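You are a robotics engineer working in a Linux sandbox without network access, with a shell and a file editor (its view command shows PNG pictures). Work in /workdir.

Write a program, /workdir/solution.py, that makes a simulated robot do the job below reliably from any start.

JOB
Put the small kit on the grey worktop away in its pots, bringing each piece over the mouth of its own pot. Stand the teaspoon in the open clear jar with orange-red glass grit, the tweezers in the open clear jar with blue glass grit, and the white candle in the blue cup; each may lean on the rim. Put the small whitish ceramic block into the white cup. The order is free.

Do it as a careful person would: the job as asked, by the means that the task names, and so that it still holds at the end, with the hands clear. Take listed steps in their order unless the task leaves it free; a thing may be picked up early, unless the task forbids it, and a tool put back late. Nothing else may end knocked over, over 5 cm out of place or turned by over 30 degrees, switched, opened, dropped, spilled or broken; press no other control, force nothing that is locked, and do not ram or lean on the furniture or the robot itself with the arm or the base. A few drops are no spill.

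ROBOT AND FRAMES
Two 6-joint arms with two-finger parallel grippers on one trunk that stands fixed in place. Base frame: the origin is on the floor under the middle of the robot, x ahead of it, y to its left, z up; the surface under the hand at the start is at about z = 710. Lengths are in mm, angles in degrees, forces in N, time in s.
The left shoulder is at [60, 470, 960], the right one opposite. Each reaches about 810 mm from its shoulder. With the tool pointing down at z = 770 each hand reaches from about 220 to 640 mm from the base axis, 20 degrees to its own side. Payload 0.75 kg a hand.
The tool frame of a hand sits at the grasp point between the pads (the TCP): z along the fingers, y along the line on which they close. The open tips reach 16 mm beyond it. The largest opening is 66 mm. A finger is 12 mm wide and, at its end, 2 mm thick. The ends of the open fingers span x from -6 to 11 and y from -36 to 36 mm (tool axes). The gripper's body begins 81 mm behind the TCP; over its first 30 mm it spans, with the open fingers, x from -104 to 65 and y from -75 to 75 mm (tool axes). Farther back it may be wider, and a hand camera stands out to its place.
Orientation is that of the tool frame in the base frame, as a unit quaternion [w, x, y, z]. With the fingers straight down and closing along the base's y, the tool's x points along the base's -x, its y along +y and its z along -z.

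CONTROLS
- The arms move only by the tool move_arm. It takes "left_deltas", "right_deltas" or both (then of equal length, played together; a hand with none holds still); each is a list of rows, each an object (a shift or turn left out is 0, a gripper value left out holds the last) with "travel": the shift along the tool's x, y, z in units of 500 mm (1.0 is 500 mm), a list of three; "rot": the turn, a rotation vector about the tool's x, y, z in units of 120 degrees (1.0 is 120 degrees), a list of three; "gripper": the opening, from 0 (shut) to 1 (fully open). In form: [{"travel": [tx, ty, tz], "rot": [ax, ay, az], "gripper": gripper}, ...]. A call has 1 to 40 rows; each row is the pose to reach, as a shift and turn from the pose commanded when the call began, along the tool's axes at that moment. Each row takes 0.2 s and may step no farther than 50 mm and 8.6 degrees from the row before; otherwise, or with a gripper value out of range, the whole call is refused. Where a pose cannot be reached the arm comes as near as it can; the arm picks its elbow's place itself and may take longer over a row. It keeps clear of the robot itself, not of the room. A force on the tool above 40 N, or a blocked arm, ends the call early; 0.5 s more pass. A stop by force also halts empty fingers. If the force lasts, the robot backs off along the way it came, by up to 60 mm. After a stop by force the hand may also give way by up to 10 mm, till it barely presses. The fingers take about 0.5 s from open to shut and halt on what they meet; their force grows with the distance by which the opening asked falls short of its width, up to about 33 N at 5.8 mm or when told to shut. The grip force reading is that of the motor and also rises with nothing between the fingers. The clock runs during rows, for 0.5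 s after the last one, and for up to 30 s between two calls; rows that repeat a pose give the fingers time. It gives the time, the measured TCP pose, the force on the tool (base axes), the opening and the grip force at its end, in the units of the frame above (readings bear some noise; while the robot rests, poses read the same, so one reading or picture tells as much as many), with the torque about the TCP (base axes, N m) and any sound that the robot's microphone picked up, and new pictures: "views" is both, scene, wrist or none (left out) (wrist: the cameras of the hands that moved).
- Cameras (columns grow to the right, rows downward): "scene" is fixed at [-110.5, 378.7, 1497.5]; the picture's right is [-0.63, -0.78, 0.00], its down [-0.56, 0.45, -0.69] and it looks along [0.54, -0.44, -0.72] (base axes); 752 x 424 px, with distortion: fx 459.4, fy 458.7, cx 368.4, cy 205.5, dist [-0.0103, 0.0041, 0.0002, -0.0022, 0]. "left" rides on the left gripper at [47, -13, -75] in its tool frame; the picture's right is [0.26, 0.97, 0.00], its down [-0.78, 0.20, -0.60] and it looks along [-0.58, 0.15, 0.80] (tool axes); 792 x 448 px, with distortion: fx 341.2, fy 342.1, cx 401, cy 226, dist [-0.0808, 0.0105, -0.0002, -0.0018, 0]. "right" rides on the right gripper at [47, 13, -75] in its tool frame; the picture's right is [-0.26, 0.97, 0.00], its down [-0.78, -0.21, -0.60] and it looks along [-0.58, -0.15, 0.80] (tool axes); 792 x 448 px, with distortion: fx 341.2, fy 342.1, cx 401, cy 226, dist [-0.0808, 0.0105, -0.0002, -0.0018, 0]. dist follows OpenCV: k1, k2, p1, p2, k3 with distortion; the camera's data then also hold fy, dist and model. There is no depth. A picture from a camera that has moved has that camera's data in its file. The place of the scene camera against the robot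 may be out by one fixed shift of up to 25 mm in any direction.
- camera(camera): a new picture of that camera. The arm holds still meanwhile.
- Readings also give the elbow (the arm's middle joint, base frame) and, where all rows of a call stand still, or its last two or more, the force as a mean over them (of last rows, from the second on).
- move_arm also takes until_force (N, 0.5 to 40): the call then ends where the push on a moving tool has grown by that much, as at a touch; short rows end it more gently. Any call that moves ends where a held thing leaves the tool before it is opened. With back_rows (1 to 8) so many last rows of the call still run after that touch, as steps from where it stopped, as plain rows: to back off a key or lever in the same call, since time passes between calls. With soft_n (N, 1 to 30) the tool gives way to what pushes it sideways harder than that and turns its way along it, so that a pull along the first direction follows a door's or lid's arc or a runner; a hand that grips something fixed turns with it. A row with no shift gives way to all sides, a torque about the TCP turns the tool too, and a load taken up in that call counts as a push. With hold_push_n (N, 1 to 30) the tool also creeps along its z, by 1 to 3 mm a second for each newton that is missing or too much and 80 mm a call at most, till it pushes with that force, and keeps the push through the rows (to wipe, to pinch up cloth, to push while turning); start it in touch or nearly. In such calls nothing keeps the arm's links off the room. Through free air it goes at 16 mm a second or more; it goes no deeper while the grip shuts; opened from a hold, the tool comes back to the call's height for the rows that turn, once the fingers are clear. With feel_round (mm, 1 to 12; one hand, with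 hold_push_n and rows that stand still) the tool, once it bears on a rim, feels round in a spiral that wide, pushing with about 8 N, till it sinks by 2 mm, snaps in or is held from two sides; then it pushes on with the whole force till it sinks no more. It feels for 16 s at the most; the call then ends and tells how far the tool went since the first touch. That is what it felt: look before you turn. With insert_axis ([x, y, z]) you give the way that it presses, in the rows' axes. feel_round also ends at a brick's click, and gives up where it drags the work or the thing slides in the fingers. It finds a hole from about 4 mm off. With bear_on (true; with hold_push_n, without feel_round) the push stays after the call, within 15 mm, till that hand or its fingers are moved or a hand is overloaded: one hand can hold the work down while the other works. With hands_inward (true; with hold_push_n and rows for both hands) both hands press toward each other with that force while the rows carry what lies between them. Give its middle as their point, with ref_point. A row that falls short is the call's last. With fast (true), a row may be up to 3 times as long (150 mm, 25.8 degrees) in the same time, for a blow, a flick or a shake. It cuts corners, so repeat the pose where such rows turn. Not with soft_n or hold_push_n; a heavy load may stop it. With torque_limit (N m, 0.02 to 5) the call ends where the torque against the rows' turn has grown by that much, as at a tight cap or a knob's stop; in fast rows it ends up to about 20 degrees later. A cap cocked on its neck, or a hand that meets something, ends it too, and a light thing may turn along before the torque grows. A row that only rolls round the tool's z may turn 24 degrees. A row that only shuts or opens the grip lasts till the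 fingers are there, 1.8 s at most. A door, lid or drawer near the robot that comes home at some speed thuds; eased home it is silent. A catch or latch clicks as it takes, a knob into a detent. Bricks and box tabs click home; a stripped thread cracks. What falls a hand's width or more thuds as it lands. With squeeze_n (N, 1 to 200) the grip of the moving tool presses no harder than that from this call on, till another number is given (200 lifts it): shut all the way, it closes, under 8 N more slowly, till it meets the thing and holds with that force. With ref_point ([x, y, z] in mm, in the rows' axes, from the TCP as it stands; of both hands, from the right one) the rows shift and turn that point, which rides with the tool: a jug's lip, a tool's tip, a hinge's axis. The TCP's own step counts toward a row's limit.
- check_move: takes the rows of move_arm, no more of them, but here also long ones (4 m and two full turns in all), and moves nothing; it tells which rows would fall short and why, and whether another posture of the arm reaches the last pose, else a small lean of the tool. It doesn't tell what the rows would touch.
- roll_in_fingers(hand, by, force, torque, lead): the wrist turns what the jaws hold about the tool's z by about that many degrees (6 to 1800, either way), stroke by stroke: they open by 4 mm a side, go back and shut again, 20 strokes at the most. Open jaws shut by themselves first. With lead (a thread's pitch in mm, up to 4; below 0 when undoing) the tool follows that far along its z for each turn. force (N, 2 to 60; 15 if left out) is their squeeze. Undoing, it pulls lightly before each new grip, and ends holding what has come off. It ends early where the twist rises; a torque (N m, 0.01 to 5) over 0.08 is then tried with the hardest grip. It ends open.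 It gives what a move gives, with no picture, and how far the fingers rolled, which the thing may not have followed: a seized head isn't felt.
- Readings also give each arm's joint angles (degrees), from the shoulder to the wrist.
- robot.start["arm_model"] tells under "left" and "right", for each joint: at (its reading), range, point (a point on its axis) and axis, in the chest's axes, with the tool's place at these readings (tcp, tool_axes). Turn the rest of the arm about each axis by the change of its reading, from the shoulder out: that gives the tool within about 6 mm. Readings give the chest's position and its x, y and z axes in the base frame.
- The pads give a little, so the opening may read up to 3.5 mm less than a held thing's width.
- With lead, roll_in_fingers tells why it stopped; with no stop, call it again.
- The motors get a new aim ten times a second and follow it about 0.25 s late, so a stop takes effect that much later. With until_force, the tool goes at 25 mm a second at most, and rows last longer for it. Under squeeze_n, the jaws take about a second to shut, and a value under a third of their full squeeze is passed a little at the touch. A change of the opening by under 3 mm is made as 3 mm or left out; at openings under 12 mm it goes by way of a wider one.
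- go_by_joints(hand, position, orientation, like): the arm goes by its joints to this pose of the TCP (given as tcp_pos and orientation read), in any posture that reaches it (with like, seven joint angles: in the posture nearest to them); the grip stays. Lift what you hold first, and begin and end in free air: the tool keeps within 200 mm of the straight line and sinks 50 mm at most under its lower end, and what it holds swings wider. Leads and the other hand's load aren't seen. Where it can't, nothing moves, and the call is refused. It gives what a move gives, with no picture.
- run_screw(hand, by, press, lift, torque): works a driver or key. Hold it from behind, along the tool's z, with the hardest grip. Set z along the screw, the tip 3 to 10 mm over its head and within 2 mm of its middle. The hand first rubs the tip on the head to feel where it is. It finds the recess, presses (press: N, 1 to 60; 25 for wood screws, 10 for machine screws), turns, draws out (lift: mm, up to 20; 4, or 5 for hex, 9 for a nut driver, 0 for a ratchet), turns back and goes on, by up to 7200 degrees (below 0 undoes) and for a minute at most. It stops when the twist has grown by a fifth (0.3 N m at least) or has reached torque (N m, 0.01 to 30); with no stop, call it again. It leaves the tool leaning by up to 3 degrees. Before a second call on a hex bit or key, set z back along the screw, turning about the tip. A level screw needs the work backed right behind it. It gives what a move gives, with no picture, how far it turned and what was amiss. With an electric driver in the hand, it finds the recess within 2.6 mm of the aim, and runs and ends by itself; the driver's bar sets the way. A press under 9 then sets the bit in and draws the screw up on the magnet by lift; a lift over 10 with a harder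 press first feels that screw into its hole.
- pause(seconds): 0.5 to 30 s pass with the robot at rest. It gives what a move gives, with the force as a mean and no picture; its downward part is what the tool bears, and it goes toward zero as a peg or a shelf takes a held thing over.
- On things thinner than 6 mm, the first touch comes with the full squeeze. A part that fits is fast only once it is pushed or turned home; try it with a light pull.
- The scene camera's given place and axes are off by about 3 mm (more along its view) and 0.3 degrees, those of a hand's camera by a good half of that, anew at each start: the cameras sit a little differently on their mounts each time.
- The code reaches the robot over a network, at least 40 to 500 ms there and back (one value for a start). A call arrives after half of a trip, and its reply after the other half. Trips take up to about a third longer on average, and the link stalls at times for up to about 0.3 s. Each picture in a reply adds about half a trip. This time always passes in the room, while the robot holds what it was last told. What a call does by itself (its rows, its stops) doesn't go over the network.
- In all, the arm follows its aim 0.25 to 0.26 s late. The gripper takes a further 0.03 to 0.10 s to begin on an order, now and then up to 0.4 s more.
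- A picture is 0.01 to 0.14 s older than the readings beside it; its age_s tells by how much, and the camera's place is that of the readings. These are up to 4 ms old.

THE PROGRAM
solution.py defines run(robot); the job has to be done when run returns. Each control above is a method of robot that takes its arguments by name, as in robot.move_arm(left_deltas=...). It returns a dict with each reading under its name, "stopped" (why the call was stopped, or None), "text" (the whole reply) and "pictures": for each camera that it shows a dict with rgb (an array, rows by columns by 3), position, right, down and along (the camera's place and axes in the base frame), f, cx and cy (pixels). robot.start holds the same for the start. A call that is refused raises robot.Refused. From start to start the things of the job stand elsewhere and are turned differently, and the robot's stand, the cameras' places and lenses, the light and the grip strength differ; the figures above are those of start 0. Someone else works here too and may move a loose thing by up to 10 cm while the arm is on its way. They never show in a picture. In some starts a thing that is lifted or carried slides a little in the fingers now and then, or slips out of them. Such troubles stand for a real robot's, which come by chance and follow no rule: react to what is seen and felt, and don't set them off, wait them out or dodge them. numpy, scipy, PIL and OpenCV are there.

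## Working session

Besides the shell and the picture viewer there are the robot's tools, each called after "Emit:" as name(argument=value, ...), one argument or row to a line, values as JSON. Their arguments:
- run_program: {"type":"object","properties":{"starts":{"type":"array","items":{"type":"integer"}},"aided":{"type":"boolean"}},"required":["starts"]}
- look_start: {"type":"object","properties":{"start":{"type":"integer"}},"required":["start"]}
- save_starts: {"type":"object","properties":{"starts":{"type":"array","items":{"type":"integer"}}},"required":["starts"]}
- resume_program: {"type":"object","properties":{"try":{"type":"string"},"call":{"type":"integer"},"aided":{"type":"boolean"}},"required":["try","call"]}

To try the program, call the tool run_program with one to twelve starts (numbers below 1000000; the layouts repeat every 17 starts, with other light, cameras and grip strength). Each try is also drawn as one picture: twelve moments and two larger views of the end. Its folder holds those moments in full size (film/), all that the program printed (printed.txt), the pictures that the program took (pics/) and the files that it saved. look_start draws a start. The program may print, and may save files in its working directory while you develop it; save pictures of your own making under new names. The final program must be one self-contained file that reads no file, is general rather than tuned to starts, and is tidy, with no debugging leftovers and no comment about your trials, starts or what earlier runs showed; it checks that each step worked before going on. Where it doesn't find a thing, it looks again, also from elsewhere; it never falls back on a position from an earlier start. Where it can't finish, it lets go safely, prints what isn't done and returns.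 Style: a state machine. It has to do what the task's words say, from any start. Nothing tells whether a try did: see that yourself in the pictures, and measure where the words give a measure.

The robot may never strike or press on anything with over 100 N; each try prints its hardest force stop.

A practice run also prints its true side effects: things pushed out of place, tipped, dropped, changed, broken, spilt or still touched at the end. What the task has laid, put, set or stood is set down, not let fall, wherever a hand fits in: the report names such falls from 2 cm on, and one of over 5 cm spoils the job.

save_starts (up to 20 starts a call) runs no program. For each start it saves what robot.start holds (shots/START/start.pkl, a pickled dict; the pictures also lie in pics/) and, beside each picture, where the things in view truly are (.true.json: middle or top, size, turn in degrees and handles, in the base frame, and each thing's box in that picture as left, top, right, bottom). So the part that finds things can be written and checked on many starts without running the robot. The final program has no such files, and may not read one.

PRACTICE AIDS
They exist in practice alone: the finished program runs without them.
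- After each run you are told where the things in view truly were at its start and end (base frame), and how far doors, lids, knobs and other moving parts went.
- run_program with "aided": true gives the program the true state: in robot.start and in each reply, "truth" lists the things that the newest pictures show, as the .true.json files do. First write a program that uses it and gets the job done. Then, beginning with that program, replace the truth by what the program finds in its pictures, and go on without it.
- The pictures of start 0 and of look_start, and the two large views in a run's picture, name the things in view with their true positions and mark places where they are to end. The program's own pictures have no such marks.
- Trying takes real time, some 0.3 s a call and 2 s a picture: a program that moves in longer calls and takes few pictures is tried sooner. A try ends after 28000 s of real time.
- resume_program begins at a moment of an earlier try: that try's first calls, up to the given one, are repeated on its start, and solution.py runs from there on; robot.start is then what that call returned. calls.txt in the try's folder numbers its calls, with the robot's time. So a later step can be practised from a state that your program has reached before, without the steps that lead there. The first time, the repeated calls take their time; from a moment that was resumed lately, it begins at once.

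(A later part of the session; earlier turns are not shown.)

```bash
cd /workdir && ls && wc -l src/*.py solution.py && cat src/p20_arm.py
```

```text
bak
build.py
pics
runs
shots
solution.py
src
start0
tools
view
    44 src/dev_log.py
   103 src/p10_base.py
   213 src/p20_arm.py
   171 src/p30_view.py
    80 src/p35_shape.py
   230 src/p40_bench.py
   294 src/p45_sight.py
   377 src/p50_plan.py
   411 src/p60_job.py
    39 src/x_common.py
    25 src/x_survey.py
    55 src/x_survey2.py
    93 src/x_try1.py
  1860 solution.py
  3995 total
# ------------------------------------------------------------------ the arms

class Arm:
    """One arm: its kinematics, and moves that make up for its joints' sag and friction.

    Joint values are true angles, that is the readings plus the calibrated zero errors.
    """

    JOINTS = [0, 1, 3, 4, 5, 6]
    ROW_MM, ROW_DEG, ROWS = 40.0, 7.0, 40

    def __init__(self, robot, name):
        self.robot, self.name = robot, name
        model, chest = robot.start["arm_model"][name], robot.start["chest position"]
        points = np.array(model["point"])[self.JOINTS] + chest
        self.shoulder = points[1]
        self.side = np.sign(self.shoulder[1])
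        self.spin = np.sign(model["axis"][0][2])
        self.upper, self.fore = norm(points[2] - points[1]), norm(points[4] - points[2])
        self.hand = norm(np.array(model["tcp"]) + chest - points[4])
        outward = (points[2] - points[1]) @ heading(self.spin * model["at"][0])
        self.crank = np.degrees(np.arcsin(outward / self.upper)) - model["at"][1]
        self.limits = np.array(model["range"])[self.JOINTS]
        self.zero, self.mount, self.shift = np.zeros(6), np.zeros(6), np.zeros(3)
        self.command = self.partner = self.camera = self.home = self.hold = None
        self.read(robot.start)

    # kinematics

    def links(self, q):
        """Elbow, wrist, TCP and tool orientation for joint values of shape (..., 6)."""
        a, b, c, d, e, f = np.moveaxis(np.asarray(q, float), -1, 0)
        elbow = self.shoulder + self.upper * euler("ZY", self.spin * a, b + self.crank)[..., 2]
        forearm = euler("ZY", self.spin * a, b + c)
        wrist = elbow + self.fore * forearm[..., 2]
        rot = forearm @ euler("ZYZ", self.spin * d, e, self.spin * f)
        return elbow, wrist, wrist + self.hand * rot[..., 2], rot

    def pose_at(self, q):
        return self.links(q)[2:]

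    def solve(self, pos, rot, branch):
        """Joint values for tool poses, wrist bent to the side `branch`; NaN out of reach."""
        reach = pos - self.hand * rot[..., 2] - self.shoulder
        span = norm(reach)
        with np.errstate(invalid="ignore"):
            lift = np.arccos((self.upper ** 2 + span ** 2 - self.fore ** 2) / (2 * self.upper * span))
            drop = np.arccos((self.fore ** 2 + span ** 2 - self.upper ** 2) / (2 * self.fore * span))
        slope = np.arccos(reach[..., 2] / span)
        b = np.degrees(slope - lift) - self.crank
        pitch = np.degrees(slope + drop)
        m = np.swapaxes(euler("ZY", bearing(reach), np.nan_to_num(pitch)), -1, -2) @ rot
        d = np.degrees(np.arctan2(branch * m[..., 1, 2], branch * m[..., 0, 2]))
        e = branch * np.degrees(np.arccos(np.clip(m[..., 2, 2], -1, 1)))
        f = np.degrees(np.arctan2(branch * m[..., 2, 1], -branch * m[..., 2, 0]))
        return np.stack([self.spin * bearing(reach), b, pitch - b,
                         self.spin * d, e, self.spin * f], -1)

    def solve_near(self, pos, rot, q):
        options = np.array([self.solve(pos, rot, branch) for branch in (1, -1)])
        return options[np.argmin(np.nan_to_num(norm(options - q), nan=1e9))]

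    def posture(self, x, y, z, yaw, tilt, roll):
        """Joint values for a pose that is given for the left hand and mirrored for the right."""
        rot = euler("ZY", yaw * self.side, -tilt) @ TOOL_DOWN @ euler("Z", roll * self.side)
        options = np.array([self.solve(np.array([x, y * self.side, z]), rot, branch) for branch in (1, -1)])
        return options[np.argmin(np.nan_to_num(abs(options[:, 3])) + 1000 * (self.leeway(options) < 3))]

    def leeway(self, q):
        """Degrees left to the nearest joint stop; negative out of reach."""
        reading = q - self.zero
        left = np.minimum(reading - self.limits[:, 0], self.limits[:, 1] - reading)
        return np.nan_to_num(left.min(-1), nan=-99.0)

    def line(self, pos, rot=None, step=8.0):
        """Joint values along the straight way from the present pose."""
        rot = self.rot if rot is None else rot
        turn = turn_vector(rot @ self.rot.T)
        count = int(max(norm(pos - self.pos) / step, 3 * norm(turn) / step)) + 1
        path = [self.q]
        for t in np.linspace(0, 1, count + 1)[1:]:
            path.append(self.solve_near(self.pos + t * (pos - self.pos),
                                        turn_matrix(t * turn) @ self.rot, path[-1]))
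        path = np.array(path[1:])
        if self.leeway(path).min() < 0:
            raise Trouble(f"the {self.name} hand can't reach along that line")
        return path

    # readings and moves

    def read(self, reply):
        self.reading = np.array(reply[self.name + "_joint angles"])[self.JOINTS]
        self.opening = reply[self.name + "_gripper_width"]
        self.push = reply[self.name + "_ft_force"][2]
        self.read_pos = np.array(reply[self.name + "_tcp_pos"])
        self.update_pose()

    def update_pose(self):
        self.q = self.reading + self.zero
        pos, self.rot = self.pose_at(self.q)
        self.pos = pos + self.read_pos + self.shift - self.pose_at(self.reading)[0]

    def set_errors(self, errors):
        """Adopt the joints' zero errors, the camera mount's error and the shoulder's."""
        self.shoulder = self.shoulder + errors[12:] - self.shift
        self.zero, self.mount, self.shift = errors[:6], errors[6:12], errors[12:]
        self.update_pose()

    def slack(self, q):
        """How far each joint sags from its command, and half the width of its friction band."""
        elbow, wrist, tcp, _ = self.links(q)
        out = heading(self.spin * q[0])
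        upper, fore, hand = (np.array([elbow - self.shoulder, wrist - elbow, tcp - wrist]) @ out) / 300
        shoulder = 0.09 + 0.94 * upper + 0.72 * fore + 0.1 * hand
        sag = np.array([0, shoulder, 0.11 + 0.2 * fore + 0.17 * hand, 0,
                        0.38 * hand * np.cos(np.radians(q[3])), 0])
        return sag, np.array([0.19, 0.7 + 0.33 * abs(shoulder), 0.56, 0.3, 0.3, 0.3])

    def aim(self, q, previous, command):
        """The command that brings each joint from `previous` to `q`."""
        sag, band = self.slack(q)
        middle = q - self.zero - sag
        step = q - previous
        return np.where(abs(step) > 0.04, middle + band * np.sign(step),
                        np.clip(command, middle - band, middle + band))

    def swing(self, q):
        """Go to joint values through free air; a long move that is refused is tried in halves."""
        command = self.aim(q, self.q, q - self.zero)
        pos, rot = self.pose_at(command)
        x, y, z, w = Rotation.from_matrix(rot).as_quat()
        try:
            reply = self.robot.go_by_joints(hand=self.name, position=(pos - self.shift).tolist(),
                                            orientation=[w, x, y, z], like=np.insert(command, 2, 0.0).tolist())
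        except self.robot.Refused as refusal:
            if abs(q - self.q).max() < 16:
                raise Trouble(f"the {self.name} arm refused a move: {refusal}")
            self.swing((self.q + q) / 2)
            return self.swing(q)
        self.command = command
        self.finish(reply)
        if norm(self.pos - self.pose_at(q)[0]) > 30:
            raise Stopped(f"the {self.name} arm did not arrive")

    def follow(self, path, start=None):
        """Pass through joint values, one row each; `start` is where the arm is taken to be."""
        commands, previous = [self.command], self.q if start is None else start
        for q in path:
            command = self.aim(q, previous, commands[-1])
            (p0, r0), (p1, r1) = self.pose_at(commands[-1]), self.pose_at(command)
            count = int(max(norm(p1 - p0) / self.ROW_MM, norm(turn_vector(r0.T @ r1)) / self.ROW_DEG)) + 1
            commands.extend(np.linspace(commands[-1], command, count + 1)[1:])
            previous = q
        for first in range(1, len(commands), self.ROWS):
            self.send(commands[first:first + self.ROWS])

    def glide(self, pos, rot=None, step=8.0):
        self.follow(self.line(pos, rot, step))

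    def send(self, commands, opening=None, **options):
        origin, axes = self.pose_at(self.command)
        rows = []
        for pos, rot in zip(*self.pose_at(np.array(commands))):
            rows.append({"travel": ((pos - origin) @ axes / 500).tolist(),
                         "rot": (turn_vector(axes.T @ rot) / 120).tolist()})
            if opening is not None:
                rows[-1]["gripper"] = float(np.clip(opening / FULL_OPENING, 0, 1))
        reply = self.robot.move_arm(**{self.name + "_deltas": rows}, **options)
        self.command = commands[-1]
        self.finish(reply)
        return reply

    def finish(self, reply):
        """Take in a reply. After a stop, the robot commands the pose at which it stands."""
        self.read(reply)
        self.partner.read(reply)
        if reply["stopped"]:
            self.command = self.reading.copy()
            raise Stopped(reply["stopped"])
        if self.hold and self.empty:
            raise Stopped(f"the {self.hold.piece.name} slipped out of the {self.name} hand")

    @property
    def empty(self):
        return self.hold is None or self.opening < self.hold.piece.girth[0]

    def settle(self, pos, rot, within=1.5):
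        """Trim the pose till the TCP is where it should be."""
        for _ in range(4):
            if norm(pos - self.pos) < within and norm(turn_vector(rot @ self.rot.T)) < 1.5:
                break
            self.glide(pos, rot)

    def touch_down(self, pos, rot, first=1.0, last=14.0):
        """Sink through these depths under a pose till the hand lags or pushes, then ease the push."""
        previous, least_lag = None, max(-first, 0)
        for depth in np.arange(first, last, 1.7):
            way = self.line(pos - depth * UP, rot, 2.0)
            self.follow(way if previous is None else way[-1:], previous)
            previous, lag = way[-1], self.pos[2] - pos[2] + depth
            note("touch", depth, self.pos - pos, np.array(self.robot.last[self.name + "_ft_force"]))  #dev
            if lag > least_lag + 3.8 or self.push > 18:
                break
            least_lag = min(least_lag, lag)
        self.send([self.reading - self.slack(self.q)[0]])

    def grip(self, opening):
        self.send([self.command], opening)

    def look(self):
        return View(self, self.send([self.command], views="wrist")["pictures"][self.name])
```

```bash
cd /workdir && cat src/p60_job.py | head -420
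```

```text
# ------------------------------------------------------------------ the job

WORKTOP_SPOTS = [(300, 340, 1100, -15, -17, 0), (340, 340, 1100, -15, -2, 0), (370, 340, 1100, -15, 12, 0),
                 (370, 120, 1080, -15, 6, 0), (330, 120, 1080, -15, -7, 0), (290, 130, 1060, -15, -16, 0)]
SHELF_SPOTS = [(330, 250, 980, 0, 10, 0), (320, 20, 990, -10, 15, 0), (330, 400, 960, -30, 10, 0),
               (350, 250, 940, 30, 20, 0), (350, 100, 940, -50, 25, 0), (350, 200, 940, -20, 30, -90),
               (350, 200, 940, -20, 30, 90), (380, 230, 940, -35, 75, 150), (380, 100, 940, -25, 70, 170),
               (380, 310, 950, 0, 65, 170)]
ELSEWHERE = np.array([(0, 0, 0, 0, 0, 0), (-20, -80, -50, 15, 0, 0), (0, 90, -40, -15, 4, 0)])

State = Enum("State", "SURVEY SEARCH CHOOSE APPROACH RAKE GRASP NUDGE LIFT LAY WATCH CARRY LOWER RELEASE CHECK "
                      "RECOVER FINISH DONE")


class Job:
    """The state machine. Each state is the method of its name, which returns the next state."""

    TRIES, TROUBLES = 9, 25

    def __init__(self, robot):
        self.robot = robot
        self.arms = [Arm(robot, "left"), Arm(robot, "right")]
        for arm, partner in zip(self.arms, self.arms[::-1]):
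            arm.partner, arm.home = partner, arm.posture(*WORKTOP_SPOTS[0])
            arm.camera = View(arm, robot.start["pictures"][arm.name])
        self.pieces, things = make_things()
        self.pots = [piece.pot for piece in self.pieces]
        self.bench = Bench(self.arms, things)
        self.piece = self.picking = self.placing = self.empty_pot = self.failed = None
        self.searches = self.troubles = self.slide = 0
        self.confirmed, self.poor_views, self.doubts = set(), [], []

    def run(self):
        state = State.SURVEY
        while state is not State.DONE:
            note("STATE", state.name, self.piece.name if self.piece else "")  #dev
            try:
                state = getattr(self, state.name.lower())()
            except Trouble as trouble:
                note("TROUBLE", trouble)  #dev
                print(f"{state.name.lower()}: {trouble}")
                self.failed, self.troubles = state, self.troubles + 1
                state = State.RECOVER if self.troubles < self.TROUBLES else State.FINISH

    # looking round

    def tour(self, spots, opening, offset):
        """Pictures from these spots, by one hand after the other; spots without room are left out."""
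        views = []
        for arm in self.arms:
            park(self.bench, arm.partner)
            park(self.bench, arm)
            arm.grip(opening)
            for spot in spots + offset:
                try:
                    travel(self.bench, arm, arm.posture(*spot))
                except Stopped:
                    raise
                except Trouble:
                    continue
                views.append(arm.look())
            park(self.bench, arm)
        return views

    def locate(self, views):
        """Find all things afresh. A piece that is found on the worktop is not in its pot.

        For what has to be on the worktop, a fainter sighting will do with each search; for a piece
        that was seen in its pot, it takes a very clear one. A filled pot stays an obstacle if it is missed.
        """
        sheets = [worktop_sheet(self.bench, view) for view in views]
        self.searches += 1
        for thing in self.bench.things:
            potted = thing in self.pieces and thing.pot.content is thing
            lenience = -0.12 * (thing in self.confirmed) if potted else 0.04 * (1 + self.searches)
            found = find(self.bench, sheets, thing, lenience)
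            if found and potted:
                thing.pot.content = None
                self.confirmed.discard(thing)
            elif not found and not (thing in self.pots and thing.content):
                thing.pos = None

    def survey(self):
        for arm in self.arms[::-1]:
            arm.swing(arm.home)
        views = [arm.camera for arm in self.arms]
        for offset in ELSEWHERE:
            views += self.tour(SHELF_SPOTS, FULL_OPENING, offset / 3)
            worktop = self.tour(WORKTOP_SPOTS, 0, offset)
            views += worktop
            try:
                find_furniture(self.bench, calibrate(self.arms, views), worktop)
            except Trouble as trouble:
                print(f"survey: {trouble}")
                continue
            EXTRA["cal"] = [np.r_[arm.zero, arm.mount, arm.shift] for arm in self.arms], self.bench.shelf_x, self.bench.edge_x  #dev
            self.locate(worktop)
            return State.CHOOSE
        return State.FINISH

    def search(self):
        self.locate(self.tour(WORKTOP_SPOTS, 0, ELSEWHERE[self.searches % len(ELSEWHERE)]))
        return State.CHOOSE

    def choose(self):
        """Take the first piece that would not be much easier to take once the others are put away.

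        Look round again while a thing is missing or no piece can be taken, and once more at the end.
        """
        waiting = [piece for piece in self.pieces if piece.pot.content is None and piece.tries < self.TRIES]
        if any(thing.pos is None for thing in self.pots + waiting) and self.searches < len(ELSEWHERE):
            return State.SEARCH
        self.piece, self.picking = None, Plan()
        for piece in waiting:
            if piece.pos is None or piece.pot.pos is None:
                continue
            plan = plan_grip(self.bench, piece)
            later = self.bench.with_only([other.pot if other is piece else replace(other.pot, content=other)
                                          for other in self.pieces])
            hindered = plan.merit < GOOD_MERIT and plan_grip(later, piece).merit >= plan.merit + 3
            if not hindered or plan.merit > self.picking.merit:
                self.piece, self.picking = piece, plan
            if not hindered:
                break
        if self.piece is None:
            return State.SEARCH if self.searches < (len(ELSEWHERE) if waiting else 1) else State.FINISH
        note("plan", self.piece.name, self.picking.arm.name, self.picking.grip, self.picking.merit, self.picking.shifting)  #dev
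        self.searches = 0
        return State.APPROACH

    # picking up

    def approach(self):
        """Come down round the piece, and see at each stage that it and its neighbours are in place."""
        bench, piece, arm, grip = self.bench, self.piece, self.picking.arm, self.picking.grip
        park(bench, arm.partner)
        arm.grip(grip[OPENING])
        travel(bench, arm, self.picking.postures[0])
        for height, tolerance in ((HOVER, 13), (32, 10), (5, 7)):
            pos, rot, _, _ = grasp_poses(piece, grip)
            arm.glide(pos + height * UP, rot)
            if norm(pos + height * UP - arm.pos) > 12:
                piece.disfavour(grip, END, FLIP)
                piece.disfavour(grip, REACH, TILT)
                raise Trouble(f"the {arm.name} hand fell short of the {piece.name}")
            sheet = worktop_sheet(bench, arm.look())
            note("at", height, arm.pos - pos - height * UP, true_state(self.robot, piece))  #dev
            for pot in self.pots:
                if height == HOVER and pot.pos is not None:
                    recheck(bench, sheet, pot, piece.name)
            sighting = recheck(bench, sheet, piece, height)
            if sighting and sighting.contrast > 0.55:
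                middle, yaw = np.r_[sighting.place[:2], TABLE_Z], sighting.place[2]
                if height < HOVER and not piece.standing:  # too near to see both ends
                    middle += heading(yaw) * ((piece.pos - middle) @ heading(yaw))
                shift = norm(grasp_poses(piece, grip, middle, yaw)[0] - pos)
                if piece.trust(height, (shift - tolerance) / 60):
                    piece.put(np.r_[middle[:2], yaw])
        return State.RAKE if grip[BESIDE] else State.GRASP

    def rake(self):
        """Draw the piece away from its neighbours with the open fingers, then see where it has got to."""
        piece, arm, grip = self.piece, self.picking.arm, self.picking.grip
        middle, yaw = self.picking.nearby
        arm.touch_down(*grasp_poses(piece, grip)[:2])
        note("rake from", arm.pos, true_state(self.robot, piece))  #dev
        arm.glide(arm.pos + middle - piece.pos, step=4.0)
        note("rake to", arm.pos, np.array(self.robot.last[arm.name + "_ft_force"]), true_state(self.robot, piece))  #dev
        piece.put(np.r_[middle[:2], yaw])
        piece.disfavour(grip, REACH, TILT)
        piece.tries += 1
        rise(self.bench, arm)
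        return State.SEARCH

    def grasp(self):
        """Shut the fingers on the piece. A grip that fails is less favoured from then on."""
        piece, arm, grip = self.piece, self.picking.arm, self.picking.grip
        pos, rot, _, _ = grasp_poses(piece, grip)
        if piece.standing:
            arm.settle(pos, rot)
        else:
            arm.touch_down(pos, rot)
            if grip[LEAN]:
                arm.grip(grip[OPENING] - 9)
                arm.touch_down(pos, rot, 2.5)
        try:
            arm.grip(0)
        except Stopped:
            arm.grip(0)
        note("shut", arm.opening, arm.pos - pos, np.array(self.robot.last[arm.name + "_ft_force"]))  #dev
        if not piece.girth[0] < arm.opening < piece.girth[1]:
            piece.disfavour(grip, REACH)
            raise Trouble(f"the fingers shut to {arm.opening:.0f} mm on the {piece.name}")
        arm.hold, piece.pos = hold_for(piece, grip), None
        return State.NUDGE if self.picking.nearby else State.LIFT

    def nudge(self):
        """Move the piece a short way, just over the worktop, to where it can be gripped well."""
        arm = self.picking.arm
        arm.glide(arm.pos + 10 * UP)
        self.lay_at(*self.picking.nearby)
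        return State.CHOOSE

    def lift(self):
        arm = self.picking.arm
        self.poor_views, self.doubts = [], []
        arm.glide(arm.pos + HOVER * UP)
        rise(self.bench, arm)
        return State.LAY if self.picking.shifting else State.WATCH

    def lay(self):
        """Carry the piece to a free spot, where it can be gripped well."""
        arm = self.picking.arm
        park(self.bench, arm.partner)
        over, middle, yaw = plan_lay(self.bench, arm, self.piece, self.picking.grip)
        travel(self.bench, arm, over)
        self.lay_at(middle, yaw)
        return State.CHOOSE if self.picking.shifting else State.SEARCH

    def lay_at(self, middle, yaw):
        piece, arm, grip = self.piece, self.picking.arm, self.picking.grip
        pos, rot, _, _ = grasp_poses(piece, grip, middle, yaw)
        arm.glide(pos + 12 * UP, rot)
        arm.touch_down(pos, rot, -7.0, 0.0)
        self.let_go(arm, grip[OPENING])
        piece.put(np.r_[middle[:2], yaw])
        piece.shifted += 1
        rise(self.bench, arm)

    def let_go(self, arm, opening):
        arm.hold = None
        arm.grip(opening)
        self.robot.pause(seconds=1.0)

    # putting away

    def pot_in_place(self, view):
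        """Whether the pot is seen where it stood. Once two views doubt that, its place is sought in them."""
        pot, sheet = self.piece.pot, worktop_sheet(self.bench, view)
        try:
            recheck(self.bench, sheet, pot, ("watch", len(self.doubts)))
        except Moved:
            self.doubts.append(sheet)
            self.poor_views.append(view.pos)
            if len(self.doubts) == 2:
                if not find(self.bench, self.doubts, pot):
                    raise
                self.doubts, self.poor_views = [], []
                self.piece.tries += 1
            return False
        self.doubts = []
        return True

    def watch(self):
        """Post the other hand where it sees the pot, and take a picture of the pot while it is empty."""
        bench, arm = self.bench, self.picking.arm
        self.placing = plan_place(bench, arm, arm.hold, arm.q)
        note("placing", self.placing.merit, self.placing.postures[0])  #dev
        if self.placing.merit == -np.inf or self.piece.tries >= self.TRIES:
            raise Trouble(f"the {self.piece.name} can't be brought to the {self.piece.pot.name}")
        arm.partner.grip(FULL_OPENING)
        for q in plan_watch(bench, self.placing, self.piece, self.poor_views)[:12]:
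            try:
                travel(bench, arm.partner, q)
            except Stopped:
                raise
            except Trouble:
                continue
            self.empty_pot = arm.partner.look()
            return State.CARRY if self.pot_in_place(self.empty_pot) else State.WATCH
        raise Trouble(f"no view of the {self.piece.pot.name}")

    def watch_again(self):
        self.piece.tries += 1
        rise(self.bench, self.picking.arm)
        park(self.bench, self.picking.arm)
        return State.WATCH

    def measure_swing(self, view):
        """How far the piece has turned in the fingers, from the other hand's view; None if it isn't made out."""
        arm, hold = self.picking.arm, self.picking.arm.hold
        normal = unit(arm.rot[:, 1] * [1, 1, 0])
        sheet = change_sheet(self.empty_pot, view, arm.pos + arm.rot @ hold.points().mean(0), normal, self.piece)
        swing, slide, _, contrast, seen = fit_upright(sheet, self.piece.shape, arm.pos + arm.rot @ hold.pos,
                                                      arm.rot @ hold.rot, arm.pos + arm.rot @ hold.pivot, (70, 48, 4))
        note("hold", arm.opening, arm.pos + arm.rot @ hold.foot - self.piece.pot.pos, true_state(self.robot, self.piece))  #dev
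        if contrast < 0.3 or seen < 0.5:
            return None
        self.slide = slide
        return swing * normal @ arm.rot

    def carry(self):
        """Bring the piece upright over the pot's mouth, and correct for how it sits in the fingers."""
        bench, piece, arm = self.bench, self.piece, self.picking.arm
        travel(bench, arm, self.placing.postures[0])
        self.slide = 0.0
        for _ in range(4):
            arm.settle(*arm.pose_at(self.placing.postures[0]))
            view = arm.partner.look()
            if not looks_unmoved(self.empty_pot, view, piece.pot):
                return self.watch_again()
            swing = np.zeros(3) if piece.standing else self.measure_swing(view)
            if swing is None and not self.poor_views:
                self.poor_views.append(view.pos)
                return self.watch_again()
            if swing is None or norm(swing) < min(6.5, np.degrees(12 / norm(arm.hold.foot))):
                return State.LOWER
            arm.hold = arm.hold.swung(turn_matrix(swing))
            self.placing = plan_place(bench, arm, arm.hold, arm.q, bearing(arm.rot[:, 1]) + np.array([-90.0]))
            if self.placing.merit == -np.inf:
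                return self.watch_again()
        raise Trouble(f"the {piece.name} didn't come to rest over the {piece.pot.name}")

    def lower(self):
        """Down to the mouth and, if the pot is still there, on till the piece stands on its floor."""
        piece, pot, arm = self.piece, self.piece.pot, self.picking.arm
        pos, rot = arm.pose_at(self.placing.postures[-1])
        reserve = 12 + np.clip(self.slide, 0, 12)
        for height in (pot.height - pot.floor - piece.drop + reserve, reserve):
            arm.glide(pos + height * UP, rot, 5.0)
            if not looks_unmoved(self.empty_pot, arm.partner.look(), pot):
                return self.watch_again()
        way = arm.solve(pos - np.arange(0.0, 22.0)[:, None] * UP, rot, np.sign(arm.q[4]))
        room = self.bench.clearance(arm, way, piece.gape, ignore=[pot] if piece.standing else []) > 4
        arm.touch_down(pos, rot, 4 - reserve, np.cumprod(room & (arm.leeway(way) > 0)).sum())
        note("down", arm.pos - pos, true_state(self.robot, self.piece))  #dev
        return State.RELEASE

    def release(self):
        arm = self.picking.arm
        self.let_go(arm, self.piece.gape)
        self.piece.pot.content = self.piece
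        arm.glide(*arm.pose_at(self.placing.postures[0]), 6.0)
        return State.CHECK

    def check(self):
        """See that the piece has stayed in its pot; if it isn't seen there, look round."""
        piece, pot, arm = self.piece, self.piece.pot, self.picking.arm
        rise(self.bench, arm)
        park(self.bench, arm)
        view = arm.partner.look()
        park(self.bench, arm.partner)
        foot = pot.pos + pot.floor * UP
        sheet = change_sheet(self.empty_pot, view, foot + piece.span / 2 * UP,
                             unit((view.pos - foot) * [1, 1, 0]), piece)
        if piece.standing:
            top = ring(foot + (piece.drop + piece.span) * UP, piece.width / 2)
            contrast = sheet.sample(sheet.cues["pale"], top[None]).mean()
        else:
            hold = hold_for(piece, self.picking.grip)
            pos, rot = hold.upright(foot, bearing(arm.pose_at(self.placing.postures[0])[1][:, 1]) - 90)
            contrast = fit_upright(sheet, piece.shape, pos + rot @ hold.pos, rot @ hold.rot, foot, (36, 6, 20))[3]
        note("check", float(contrast), true_state(self.robot, piece))  #dev
        if contrast < 0.3:
            return State.SEARCH
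        self.confirmed.add(piece)
        return State.CHOOSE

    # trouble, and the end

    def recover(self):
        """Set down what is still held, get the hands clear and look round again."""
        if self.bench.edge_x is None:
            return State.SURVEY if self.troubles < 3 else State.FINISH
        if self.piece:
            piece, arm = self.piece, self.picking.arm
            piece.tries += 1
            if arm.empty and self.failed in (State.NUDGE, State.LIFT):
                piece.disfavour(self.picking.grip, REACH, TILT, LEAN)
            if not arm.empty and self.failed not in (State.LAY, State.RECOVER):
                rise(self.bench, arm)
                self.picking.shifting = False
                return State.LAY
            over_pot = (self.failed in (State.CARRY, State.LOWER)
                        and norm((arm.pos - piece.pot.pos)[:2]) < piece.pot.width / 2)
            self.set_down(arm)
            if over_pot:
                piece.pot.content = piece
                return State.CHECK
        for arm in self.arms:
            rise(self.bench, arm)
        return State.SEARCH

    def set_down(self, arm):
        """Let go of whatever is in the fingers, as low as it goes at this spot."""
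        if not arm.empty:
            line = arm.pos - np.arange(0.0, 400.0, 6.0)[:, None] * UP
            way = arm.solve(line, arm.rot, np.sign(arm.q[4]))
            room = (arm.leeway(way) > 0) & (self.bench.clearance(arm, way, arm.opening, arm.hold) > 3)
            arm.follow(way[np.cumprod(room) > 0])
        self.let_go(arm, self.picking.grip[OPENING])

    def finish(self):
        for arm in self.arms:
            try:
                if arm.hold:
                    self.set_down(arm)
                rise(self.bench, arm)
                park(self.bench, arm)
            except Trouble as trouble:
                print(f"finish: {trouble}")
        for piece in self.pieces:
            if piece.pot.content is None:
                print(f"Not done: putting the {piece.name} into the {piece.pot.name}.")
            elif piece not in self.confirmed:
                print(f"Not confirmed by sight: the {piece.name}, let go in the {piece.pot.name}.")
        return State.DONE


def run(robot):
    Job(robot).run()
```

```bash
cd /workdir && cat src/p10_base.py src/p35_shape.py && diff -r bak/src_v2 src
```

```text
"""Put the small kit on the worktop away in its pots.

The arms first photograph the bench and work out the zero errors of their joints from the
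pictures. Then each piece is found, gripped, turned upright, checked over its pot with the
other hand's camera, lowered to the pot's floor and let go.

Lengths are in mm and angles in degrees. Poses are true poses in the base frame.
"""
import itertools
from dataclasses import dataclass, replace
from enum import Enum
from functools import partial

import cv2
import numpy as np
from scipy.spatial.transform import Rotation

TABLE_Z = 710.0
FULL_OPENING = 66.0
HOVER = 90.0
OVER_RIM = 28.0
UP = np.array([0.0, 0.0, 1.0])
TOOL_DOWN = np.diag([-1.0, 1.0, -1.0])
FINGERTIPS = np.array([(x, y, 17.0) for x in (-4.0, 7.0) for y in (-1.0, 1.0)])

# A grip is a row of: which end of the piece is its foot, the distance from the foot, the tool's tilt
# toward the foot, its lean to the side, whether it is turned half round, the opening, an offset to the
# side and a penalty. With an offset it is a rake: both fingers stand beside the piece, tilted over it.
END, REACH, TILT, LEAN, FLIP, OPENING, BESIDE, PENALTY = range(8)


class Trouble(Exception):
    """A step did not work out."""


class Stopped(Trouble):
    """The robot ended a move early."""


class Moved(Trouble):
    """A thing is not seen where it was."""

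    def __init__(self, thing):
        super().__init__(f"the {thing.name} may have been moved")


# ------------------------------------------------------------------ geometry

def norm(v):
    return np.linalg.norm(v, axis=-1)


def unit(v):
    return v / np.maximum(norm(v), 1e-9)[..., None]


def euler(axes, *angles):
    """Rotation matrices for turns about the moving axes; the angles may be arrays."""
    angles = np.stack(np.broadcast_arrays(*angles), -1)
    flat = Rotation.from_euler(axes, angles.reshape(-1, len(axes)), degrees=True)
    return flat.as_matrix().reshape(angles.shape[:-1] + (3, 3))


def turn_matrix(rotvec):
    return Rotation.from_rotvec(rotvec, degrees=True).as_matrix()


def turn_vector(matrix):
    return Rotation.from_matrix(matrix).as_rotvec(degrees=True)


def wrap(angle, period=360.0):
    return (angle + period / 2) % period - period / 2


def heading(angle):
    """The level unit vector at this angle from the base's x."""
    a = np.radians(angle)
    return np.stack([np.cos(a), np.sin(a), 0 * a], -1)


def bearing(v):
    return np.degrees(np.arctan2(v[..., 1], v[..., 0]))


def ring(centre, radius, count=24):
    return centre + radius * heading(np.arange(count) * 360.0 / count)


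def grid(*axes):
    return np.array(list(itertools.product(*axes)), float)


def in_batches(function, size, *arrays):
    """The function of the arrays, worked out `size` rows at a time to save memory."""
    return np.concatenate([function(*(rows[k:k + size] for rows in arrays)) for k in range(0, len(arrays[0]), size)])


def carried(points, pos, rot):
    """Points given in a tool's frame, in the base frame; pos and rot may be stacks."""
    return pos[..., None, :] + points @ np.swapaxes(rot, -1, -2)


# ------------------------------------------------------------------ shapes

@dataclass
class Shape:
    """How a thing looks. The origin is its middle on the worktop, and x points to its foot.

    `parts` are convex solids, each with the cue that marks it in a picture. `samples` are
    points just inside and outside the outline, by cue. It looks the same after `turn` degrees.
    """
    turn: float
    parts: list
    samples: list

    def solids(self, pos, rot):
        return [carried(part, pos, rot) for _, part in self.parts]


def lofted(turn, *runs):
    """A shape from runs of cross-sections, each run headed by its cue."""
    parts = [(cue, np.concatenate(pair)) for cue, *cuts in runs for pair in zip(cuts, cuts[1:])]
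    samples = []
    for cue, *cuts in runs:
        skin = [np.linspace(a, b, int(norm(a - b).max() / 7) + 1, endpoint=False)
                for a, b in zip(cuts, cuts[1:])]
        skin = np.concatenate(skin + [cuts[-1][None]])
        spine = skin.mean(1, keepdims=True)
        halo = skin + 4 * unit(skin - spine)
        ends = [skin[i] + 4 * unit(spine[i] - spine[j]) for i, j in ((0, 1), (-1, -2))]
        inner = np.concatenate([skin - 0.7 * unit(skin - spine), spine], 1).reshape(-1, 3)
        samples.append((cue, inner, np.concatenate([halo.reshape(-1, 3)] + ends)))
    return Shape(turn, parts, samples)


def oval(x, half_width, low, high):
    a = np.radians(np.arange(8) * 45.0)
    return np.c_[np.full(8, x), half_width * np.cos(a), (low + high + (high - low) * np.sin(a)) / 2]


def block_shape(turn, length, height):
    """A block is known by its top face, as its sides may look as grey as the worktop."""
    def outline(z, grow=0.0):
        corners = np.array([(1, 1), (-1, 1), (-1, -1), (1, -1)]) * [length / 2 + grow, 13 + grow]
        edge = np.linspace(corners, np.roll(corners, 1, 0), 8, endpoint=False).reshape(-1, 2)
        return np.c_[edge, np.full(len(edge), z)]

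    parts = [("pale", outline(height)), (None, np.r_[outline(0), outline(height)])]
    return Shape(turn, parts, [("light", outline(height, -1.5), outline(height, 1.5)),
                               ("pale", outline(height, -4), outline(height, 6))])


def cup_shape(cue):
    return lofted(0, (cue, ring(0 * UP, 30, 16), ring(55 * UP, 37, 16)))


def grit_shape(cue):
    return lofted(0, (cue, ring(5 * UP, 30, 24), ring(16 * UP, 29, 24)))


def rod(*runs):
    """A long shape from runs of ovals, with extra samples that pin down its ends."""
    shape = lofted(360, *[(cue, *[oval(*cut) for cut in cuts]) for cue, *cuts in runs])
    for (cue, *cuts), end, outward in ((runs[0], 0, -1), (runs[-1], -1, 1)):
        xs, half_widths, lows, highs = np.array(cuts, float).T
        back, side = grid(np.arange(1.0, 12.0, 1.5), (-0.7, 0, 0.7)).T
        x = xs[end] - outward * back
        level = np.interp(x, xs, (lows + highs) / 2)
        inner = np.c_[x, side * np.interp(x, xs, half_widths), level]
        beyond = np.c_[xs[end] + outward * back, side * half_widths[end], level]
        beside = np.c_[x, np.sign(side) * (np.interp(x, xs, half_widths) + 3), level][side != 0]
        shape.samples.insert(0, (cue, inner, np.r_[beyond, beside]))
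    return shape


TWEEZERS = rod(("black", (-79, 8.5, 0, 2), (-64, 8.5, 0, 2), (-58, 4, 0, 2), (-37, 4, 0, 2)),
               ("metal", (-34, 4, 0, 3), (-10, 5.5, 0, 4), (25, 5.5, 0, 5), (70, 1.5, 0, 7)))
SPOON = rod(("metal", (-69, 4, 0, 3), (21, 2.5, 11, 13), (27, 7, 8, 13), (36, 13, 2, 12), (50, 14, 0, 11),
             (61, 11, 3, 10), (69, 4, 7, 9)))
CANDLE = rod(("pale", (-68, 2, 7, 11), (-58, 9, 0, 18), (67, 9, 0, 18)))


diff -r bak/src_v2/dev_log.py src/dev_log.py
45d44
< View.project = lambda self, points: self.pixels((points - self.pos) @ self.rot)
diff -r bak/src_v2/p40_bench.py src/p40_bench.py
21,23c21,23
<     def put(self, place, lengthwise=True):
<         """Note a place (x, y, yaw); without `lengthwise`, the thing's place along its length is kept."""
<         pos, axis = np.r_[place[:2], TABLE_Z], heading(place[2])
---
>     def put(self, place):
>         """Note a place (x, y, yaw)."""
>         pos = np.r_[place[:2], TABLE_Z]
26c26,37
<         self.pos, self.yaw = pos if lengthwise else pos + axis * ((self.pos - pos) @ axis), place[2]
---
>         self.pos, self.yaw = pos, place[2]
> 
>     def trust(self, stage, doubt):
>         """Whether a view agrees with the known place; a doubt above 0 raises Moved.
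> 
>         If the thing then turns out to have stayed put, it was the view that misled. From then
>         on, a view at that stage with no greater doubt is only set aside.
>         """
>         if doubt > self.excused.get(stage, 0):
>             self.excused[stage] = doubt + 0.06
>             raise Moved(self)
>         return doubt <= 0
diff -r bak/src_v2/p45_sight.py src/p45_sight.py
225c225
<     """The sighting of a thing near its known place, None if too little of it shows in the sheet.
---
>     """The sighting of a thing near its known place, None if the sheet shows too little of it or misleads.
227,228c227
<     Raises Moved if it is faint there or fits better elsewhere. So that a misleading view can't hold
<     up the job, a doubt of that size is excused at the same stage while the thing stays put.
---
>     The place is doubted if the thing is faint there or fits better elsewhere.
241,244c240
<     if doubt > thing.excused.get(stage, 0):
<         thing.excused[stage] = doubt + 0.05
<         raise Moved(thing)
<     return sighting
---
>     return sighting if thing.trust(stage, doubt) else None
diff -r bak/src_v2/p60_job.py src/p60_job.py
135c135
<         bench, piece, arm = self.bench, self.piece, self.picking.arm
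---
>         bench, piece, arm, grip = self.bench, self.piece, self.picking.arm, self.picking.grip
137c137
<         arm.grip(self.picking.grip[OPENING])
---
>         arm.grip(grip[OPENING])
140c140
<             pos, rot, _, _ = grasp_poses(piece, self.picking.grip)
---
>             pos, rot, _, _ = grasp_poses(piece, grip)
143,144c143,144
<                 piece.disfavour(self.picking.grip, END, FLIP)
<                 piece.disfavour(self.picking.grip, REACH, TILT)
---
>                 piece.disfavour(grip, END, FLIP)
>                 piece.disfavour(grip, REACH, TILT)
153,156c153,159
<                 piece.put(sighting.place, lengthwise=height == HOVER or piece.standing)
<             if norm(grasp_poses(piece, self.picking.grip)[0] - pos) > tolerance:
<                 raise Moved(piece)
<         return State.RAKE if self.picking.grip[BESIDE] else State.GRASP
---
>                 middle, yaw = np.r_[sighting.place[:2], TABLE_Z], sighting.place[2]
>                 if height < HOVER and not piece.standing:  # too near to see both ends
>                     middle += heading(yaw) * ((piece.pos - middle) @ heading(yaw))
>                 shift = norm(grasp_poses(piece, grip, middle, yaw)[0] - pos)
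>                 if piece.trust(height, (shift - tolerance) / 60):
>                     piece.put(np.r_[middle[:2], yaw])
>         return State.RAKE if grip[BESIDE] else State.GRASP
```

```bash
cd /workdir && cat src/p40_bench.py
```

```text
# ------------------------------------------------------------------ the things and the room

@dataclass(eq=False)
class Thing:
    """A piece or a pot. `pos` is its middle on the worktop, None while that is not known.

    `forms` hold the attributes for each way in which it may be found lying or standing.
    """
    name: str
    shape: Shape
    length: float
    width: float
    height: float
    pos: np.ndarray = None
    yaw: float = 0.0
    CONTRAST, SEEN, FAINT, RIVAL, ASTRAY = 0.62, 0.15, 0.25, 0.04, 13

    def __post_init__(self):
        self.forms, self.excused = [{"shape": self.shape}], {}

    def put(self, place):
        """Note a place (x, y, yaw)."""
        pos = np.r_[place[:2], TABLE_Z]
        if self.pos is None or norm(self.pos - pos) > 14:
            self.excused = {}
        self.pos, self.yaw = pos, place[2]

    def trust(self, stage, doubt):
        """Whether a view agrees with the known place; a doubt above 0 raises Moved.

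        If the thing then turns out to have stayed put, it was the view that misled. From then
        on, a view at that stage with no greater doubt is only set aside.
        """
        if doubt > self.excused.get(stage, 0):
            self.excused[stage] = doubt + 0.06
            raise Moved(self)
        return doubt <= 0

    def distance(self, points):
        offset = points - self.pos
        axis, half = heading(self.yaw), (self.length - self.width) / 2
        beside = offset - np.clip(offset @ axis, -half, half)[..., None] * axis
        return edge_distance(norm(beside[..., :2]) - self.width / 2, offset[..., 2] - self.height)

    def solids(self):
        return self.shape.solids(self.pos, euler("Z", self.yaw))


@dataclass(eq=False)
class Pot(Thing):
    mouth: float = 0.0
    floor: float = 0.0
    content: Thing = None
    CONTRAST, SEEN, FAINT, RIVAL, ASTRAY = 0.48, 0.6, 0.2, 0.45, 10

    def cone(self):
        """The height and the top radius of the room that a piece leaning in the pot may take."""
        if self.content is None or self.content.standing:
            return self.height, self.mouth
        lean = np.arctan2(1.7 * self.mouth, self.height - self.floor)
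        return self.floor + self.content.span, self.content.span * np.sin(lean) - 0.4 * self.mouth

    def distance(self, points):
        top, radius = self.cone()
        offset = points - self.pos
        beside = norm(offset[..., :2]) - radius * np.minimum(offset[..., 2] / top, 1)
        return np.minimum(super().distance(points), edge_distance(beside, offset[..., 2] - top))

    def solids(self):
        top, radius = self.cone()
        rim = ring(self.pos + self.height * UP, self.width / 2)
        return [np.r_[ring(self.pos, self.width / 2), rim], np.r_[rim, ring(self.pos + top * UP, radius / 2)]]


@dataclass(eq=False)
class Piece(Thing):
    """`girth` bounds the opening of a good grip. `grips` lead straight to the pot; `shifts`
    only serve to move the piece elsewhere. The first of the grips is the best. A piece that is
    not `standing` is turned on end. `gape` is the opening that lets it go in its pot, and its
    foot is first aimed `drop` over the pot's floor."""
    pot: Pot = None
    girth: tuple = ()
    gape: float = 0.0
    grips: np.ndarray = None
    shifts: np.ndarray = None
    standing: bool = False
    drop: float = 2.0
    tries: int = 0
    shifted: int = 0

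    @property
    def span(self):
        return self.height if self.standing else self.length

    def disfavour(self, grip, *columns):
        """Add to the penalty of the grips that agree with this one in these columns."""
        for table in (self.grips, self.shifts):
            table[(table == grip)[:, columns].all(1), PENALTY] += 3


def edge_distance(a, b):
    """Distance from a solid, given the distances from two of its square-meeting faces."""
    return np.hypot(np.maximum(a, 0), np.maximum(b, 0)) + np.minimum(np.maximum(a, b), 0)


def box_points(low, high, step=22.0):
    axes = [np.linspace(a, b, int(np.ceil((b - a) / step)) + 1) for a, b in zip(low, high)]
    points = grid(*axes)
    return points[((points == low) | (points == high)).any(1)]


HAND_BOXES = [box_points((-28, -77, -98), (28, 77, -73)), box_points((30, -25, -95), (66, 25, -70)),
              box_points((-115, -30, -145), (-35, 30, -90))]
HAND_BALLS = np.array([(0, 0, -5, 42), (0, 0, -50, 62), (0, 52, -85, 42), (0, -52, -85, 42),
                       (48, 0, -82, 34), (-75, 0, -118, 58)], float)


def finger_parts(opening):
    """Corners of the convex parts of both fingers, in the tool frame."""
    blade = [(-5, -1, 19), (8, -1, 19), (-5, 2, 19), (8, 2, 19),
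             (21, 0, -38), (21, 20, -38), (-22, 0, -47), (-22, 20, -47)]
    knuckle = [(x, y, z) for x, z in ((28, -44), (29, -52), (22, -66), (-24, -47), (-24, -66))
               for y in (0, 25)]
    return [(np.array(part) + [0, opening / 2, 0]) * [1, side, 1]
            for part in (blade, knuckle) for side in (1, -1)]


def hand_points(opening):
    """Points on the hand's skin; `opening` may be an array."""
    points, sides = [], []
    for z in np.arange(17.0, -70.0, -12.0):
        back, front, thick = (np.interp(-z, (-17, 42), ends) for ends in ((-4, -25), (7, 28), (2, 22)))
        for x in (back, (back + front) / 2, front):
            points += [(x, side * y, z) for side in (1, -1) for y in (0, thick)]
            sides += [(0, side / 2, 0) for side in (1, 1, -1, -1)]
    body = np.concatenate(HAND_BOXES)
    return np.r_[points, body] + np.multiply.outer(opening, np.r_[sides, 0 * body])


def arm_balls(arm, q):
    """Centres and radii of balls that cover the upper arm, the forearm and the wrist."""
    elbow, wrist, tcp, _ = arm.links(q)
    spots = ([(arm.shoulder, elbow, t) for t in (0.6, 0.8, 1.0)]
             + [(elbow, wrist, t) for t in (0.2, 0.4, 0.6, 0.8, 1.0)]
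             + [(wrist, tcp, t) for t in (0.2, 0.4)])
    return np.stack([a + t * (b - a) for a, b, t in spots], -2), np.array([55.0] * 4 + [45.0] * 6)


def all_balls(arm, q):
    centres, radii = arm_balls(arm, q)
    return (np.concatenate([centres, carried(HAND_BALLS[:, :3], *arm.pose_at(q))], -2),
            np.r_[radii, HAND_BALLS[:, 3]])


def arm_parts(arm, q, opening):
    """Convex sets of points that together cover the arm and its hand."""
    ball = unit(grid(*[(-1, 0, 1)] * 3))
    return ([carried(part, *arm.pose_at(q)) for part in finger_parts(opening) + HAND_BOXES]
            + [centre + radius * ball for centre, radius in zip(*arm_balls(arm, q))])


def ball_gaps(points, radii, balls):
    """For each point with its radius, the gap to the nearest of the balls."""
    return (norm(points[..., None, :] - balls[0]) - balls[1]).min(-1) - radii


class Bench:
    """What is known of the room, and how near a posture of an arm comes to it."""

    PLATE_X, PLATE_Z, HALF_WIDTH, HALF_CLEAR = 178.0, 838.0, 660.0, 600.0

    def __init__(self, arms, things):
        self.arms, self.things = arms, things
        self.shelf_x, self.edge_x = np.inf, None

    def with_only(self, things):
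        bench = Bench(self.arms, things)
        bench.shelf_x, bench.edge_x = self.shelf_x, self.edge_x
        return bench

    def plate_distance(self, points):
        return edge_distance(points[..., 0] - self.PLATE_X, points[..., 2] - self.PLATE_Z)

    def distance(self, points, ignore=()):
        """Distance from the shelves, the robot's plate and the things; not from the worktop."""
        x, y, z = np.moveaxis(points, -1, 0)
        distances = [self.shelf_x - x, self.plate_distance(points),
                     edge_distance(self.HALF_WIDTH - abs(y), z - 1050)]
        distances += [thing.distance(points) for thing in self.things
                      if thing.pos is not None and thing not in ignore]
        return np.min(distances, 0)

    def clearance(self, arm, q, opening, load=None, ignore=(), others=None):
        """The least gap round the arm, its hand and its load, for joint values (..., 6).

        The fingertips may touch the worktop. `others` are postures of the other arm to keep
        clear of, by default its present one.
        """
        q = np.nan_to_num(q)
        pos, rot = arm.pose_at(q)
        local = hand_points(opening)
        hand = carried(local, pos, rot)
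        centres, radii = arm_balls(arm, q)
        forearm = centres[..., 3:7, :]
        gaps = [self.distance(hand, ignore), hand[..., 2] - TABLE_Z + 50 * (local[..., 2] > -20),
                self.plate_distance(carried(local, *arm.pose_at(q - arm.zero))),
                self.distance(centres, ignore) - radii, centres[..., 2] - TABLE_Z - radii,
                norm(carried(np.array([(-115.0, 0, -145)]), pos, rot) - forearm) - 50]
        balls = all_balls(arm, q)
        if load is not None:
            held = carried(load.points(), pos, rot)
            gaps += [self.distance(held, ignore) - load.radius, held[..., 2] - TABLE_Z]
            balls = (np.concatenate([balls[0], held], -2), np.r_[balls[1], [load.radius] * held.shape[-2]])
        for posture in [arm.partner.q] if others is None else others:
            gaps.append(ball_gaps(*balls, all_balls(arm.partner, posture)) - 10)
        return np.concatenate(gaps, -1).min(-1)

    def travel_gaps(self, arm, q):
        """For postures (n, 6): the clearance in free air; the gap that the load keeps if it swings
        down in the fingers; and how far it is from the worktop's edge, should it slip out."""
        pos = arm.pose_at(q)[0]
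        gaps = np.full((len(q), 3), 99.0)
        gaps[:, 0] = np.minimum(self.clearance(arm, q, arm.opening, arm.hold), pos[:, 2] - TABLE_Z - 40)
        if arm.hold:
            hanging = pos[:, None] - np.linspace(0, norm(arm.hold.points()).max(), 5)[:, None] * UP
            gaps[:, 1] = np.minimum(self.distance(hanging) - arm.hold.radius, hanging[..., 2] - TABLE_Z).min(1)
            gaps[:, 2] = carried(arm.hold.points(), *arm.pose_at(q))[..., 0].mean(1) - self.edge_x
        return gaps
```

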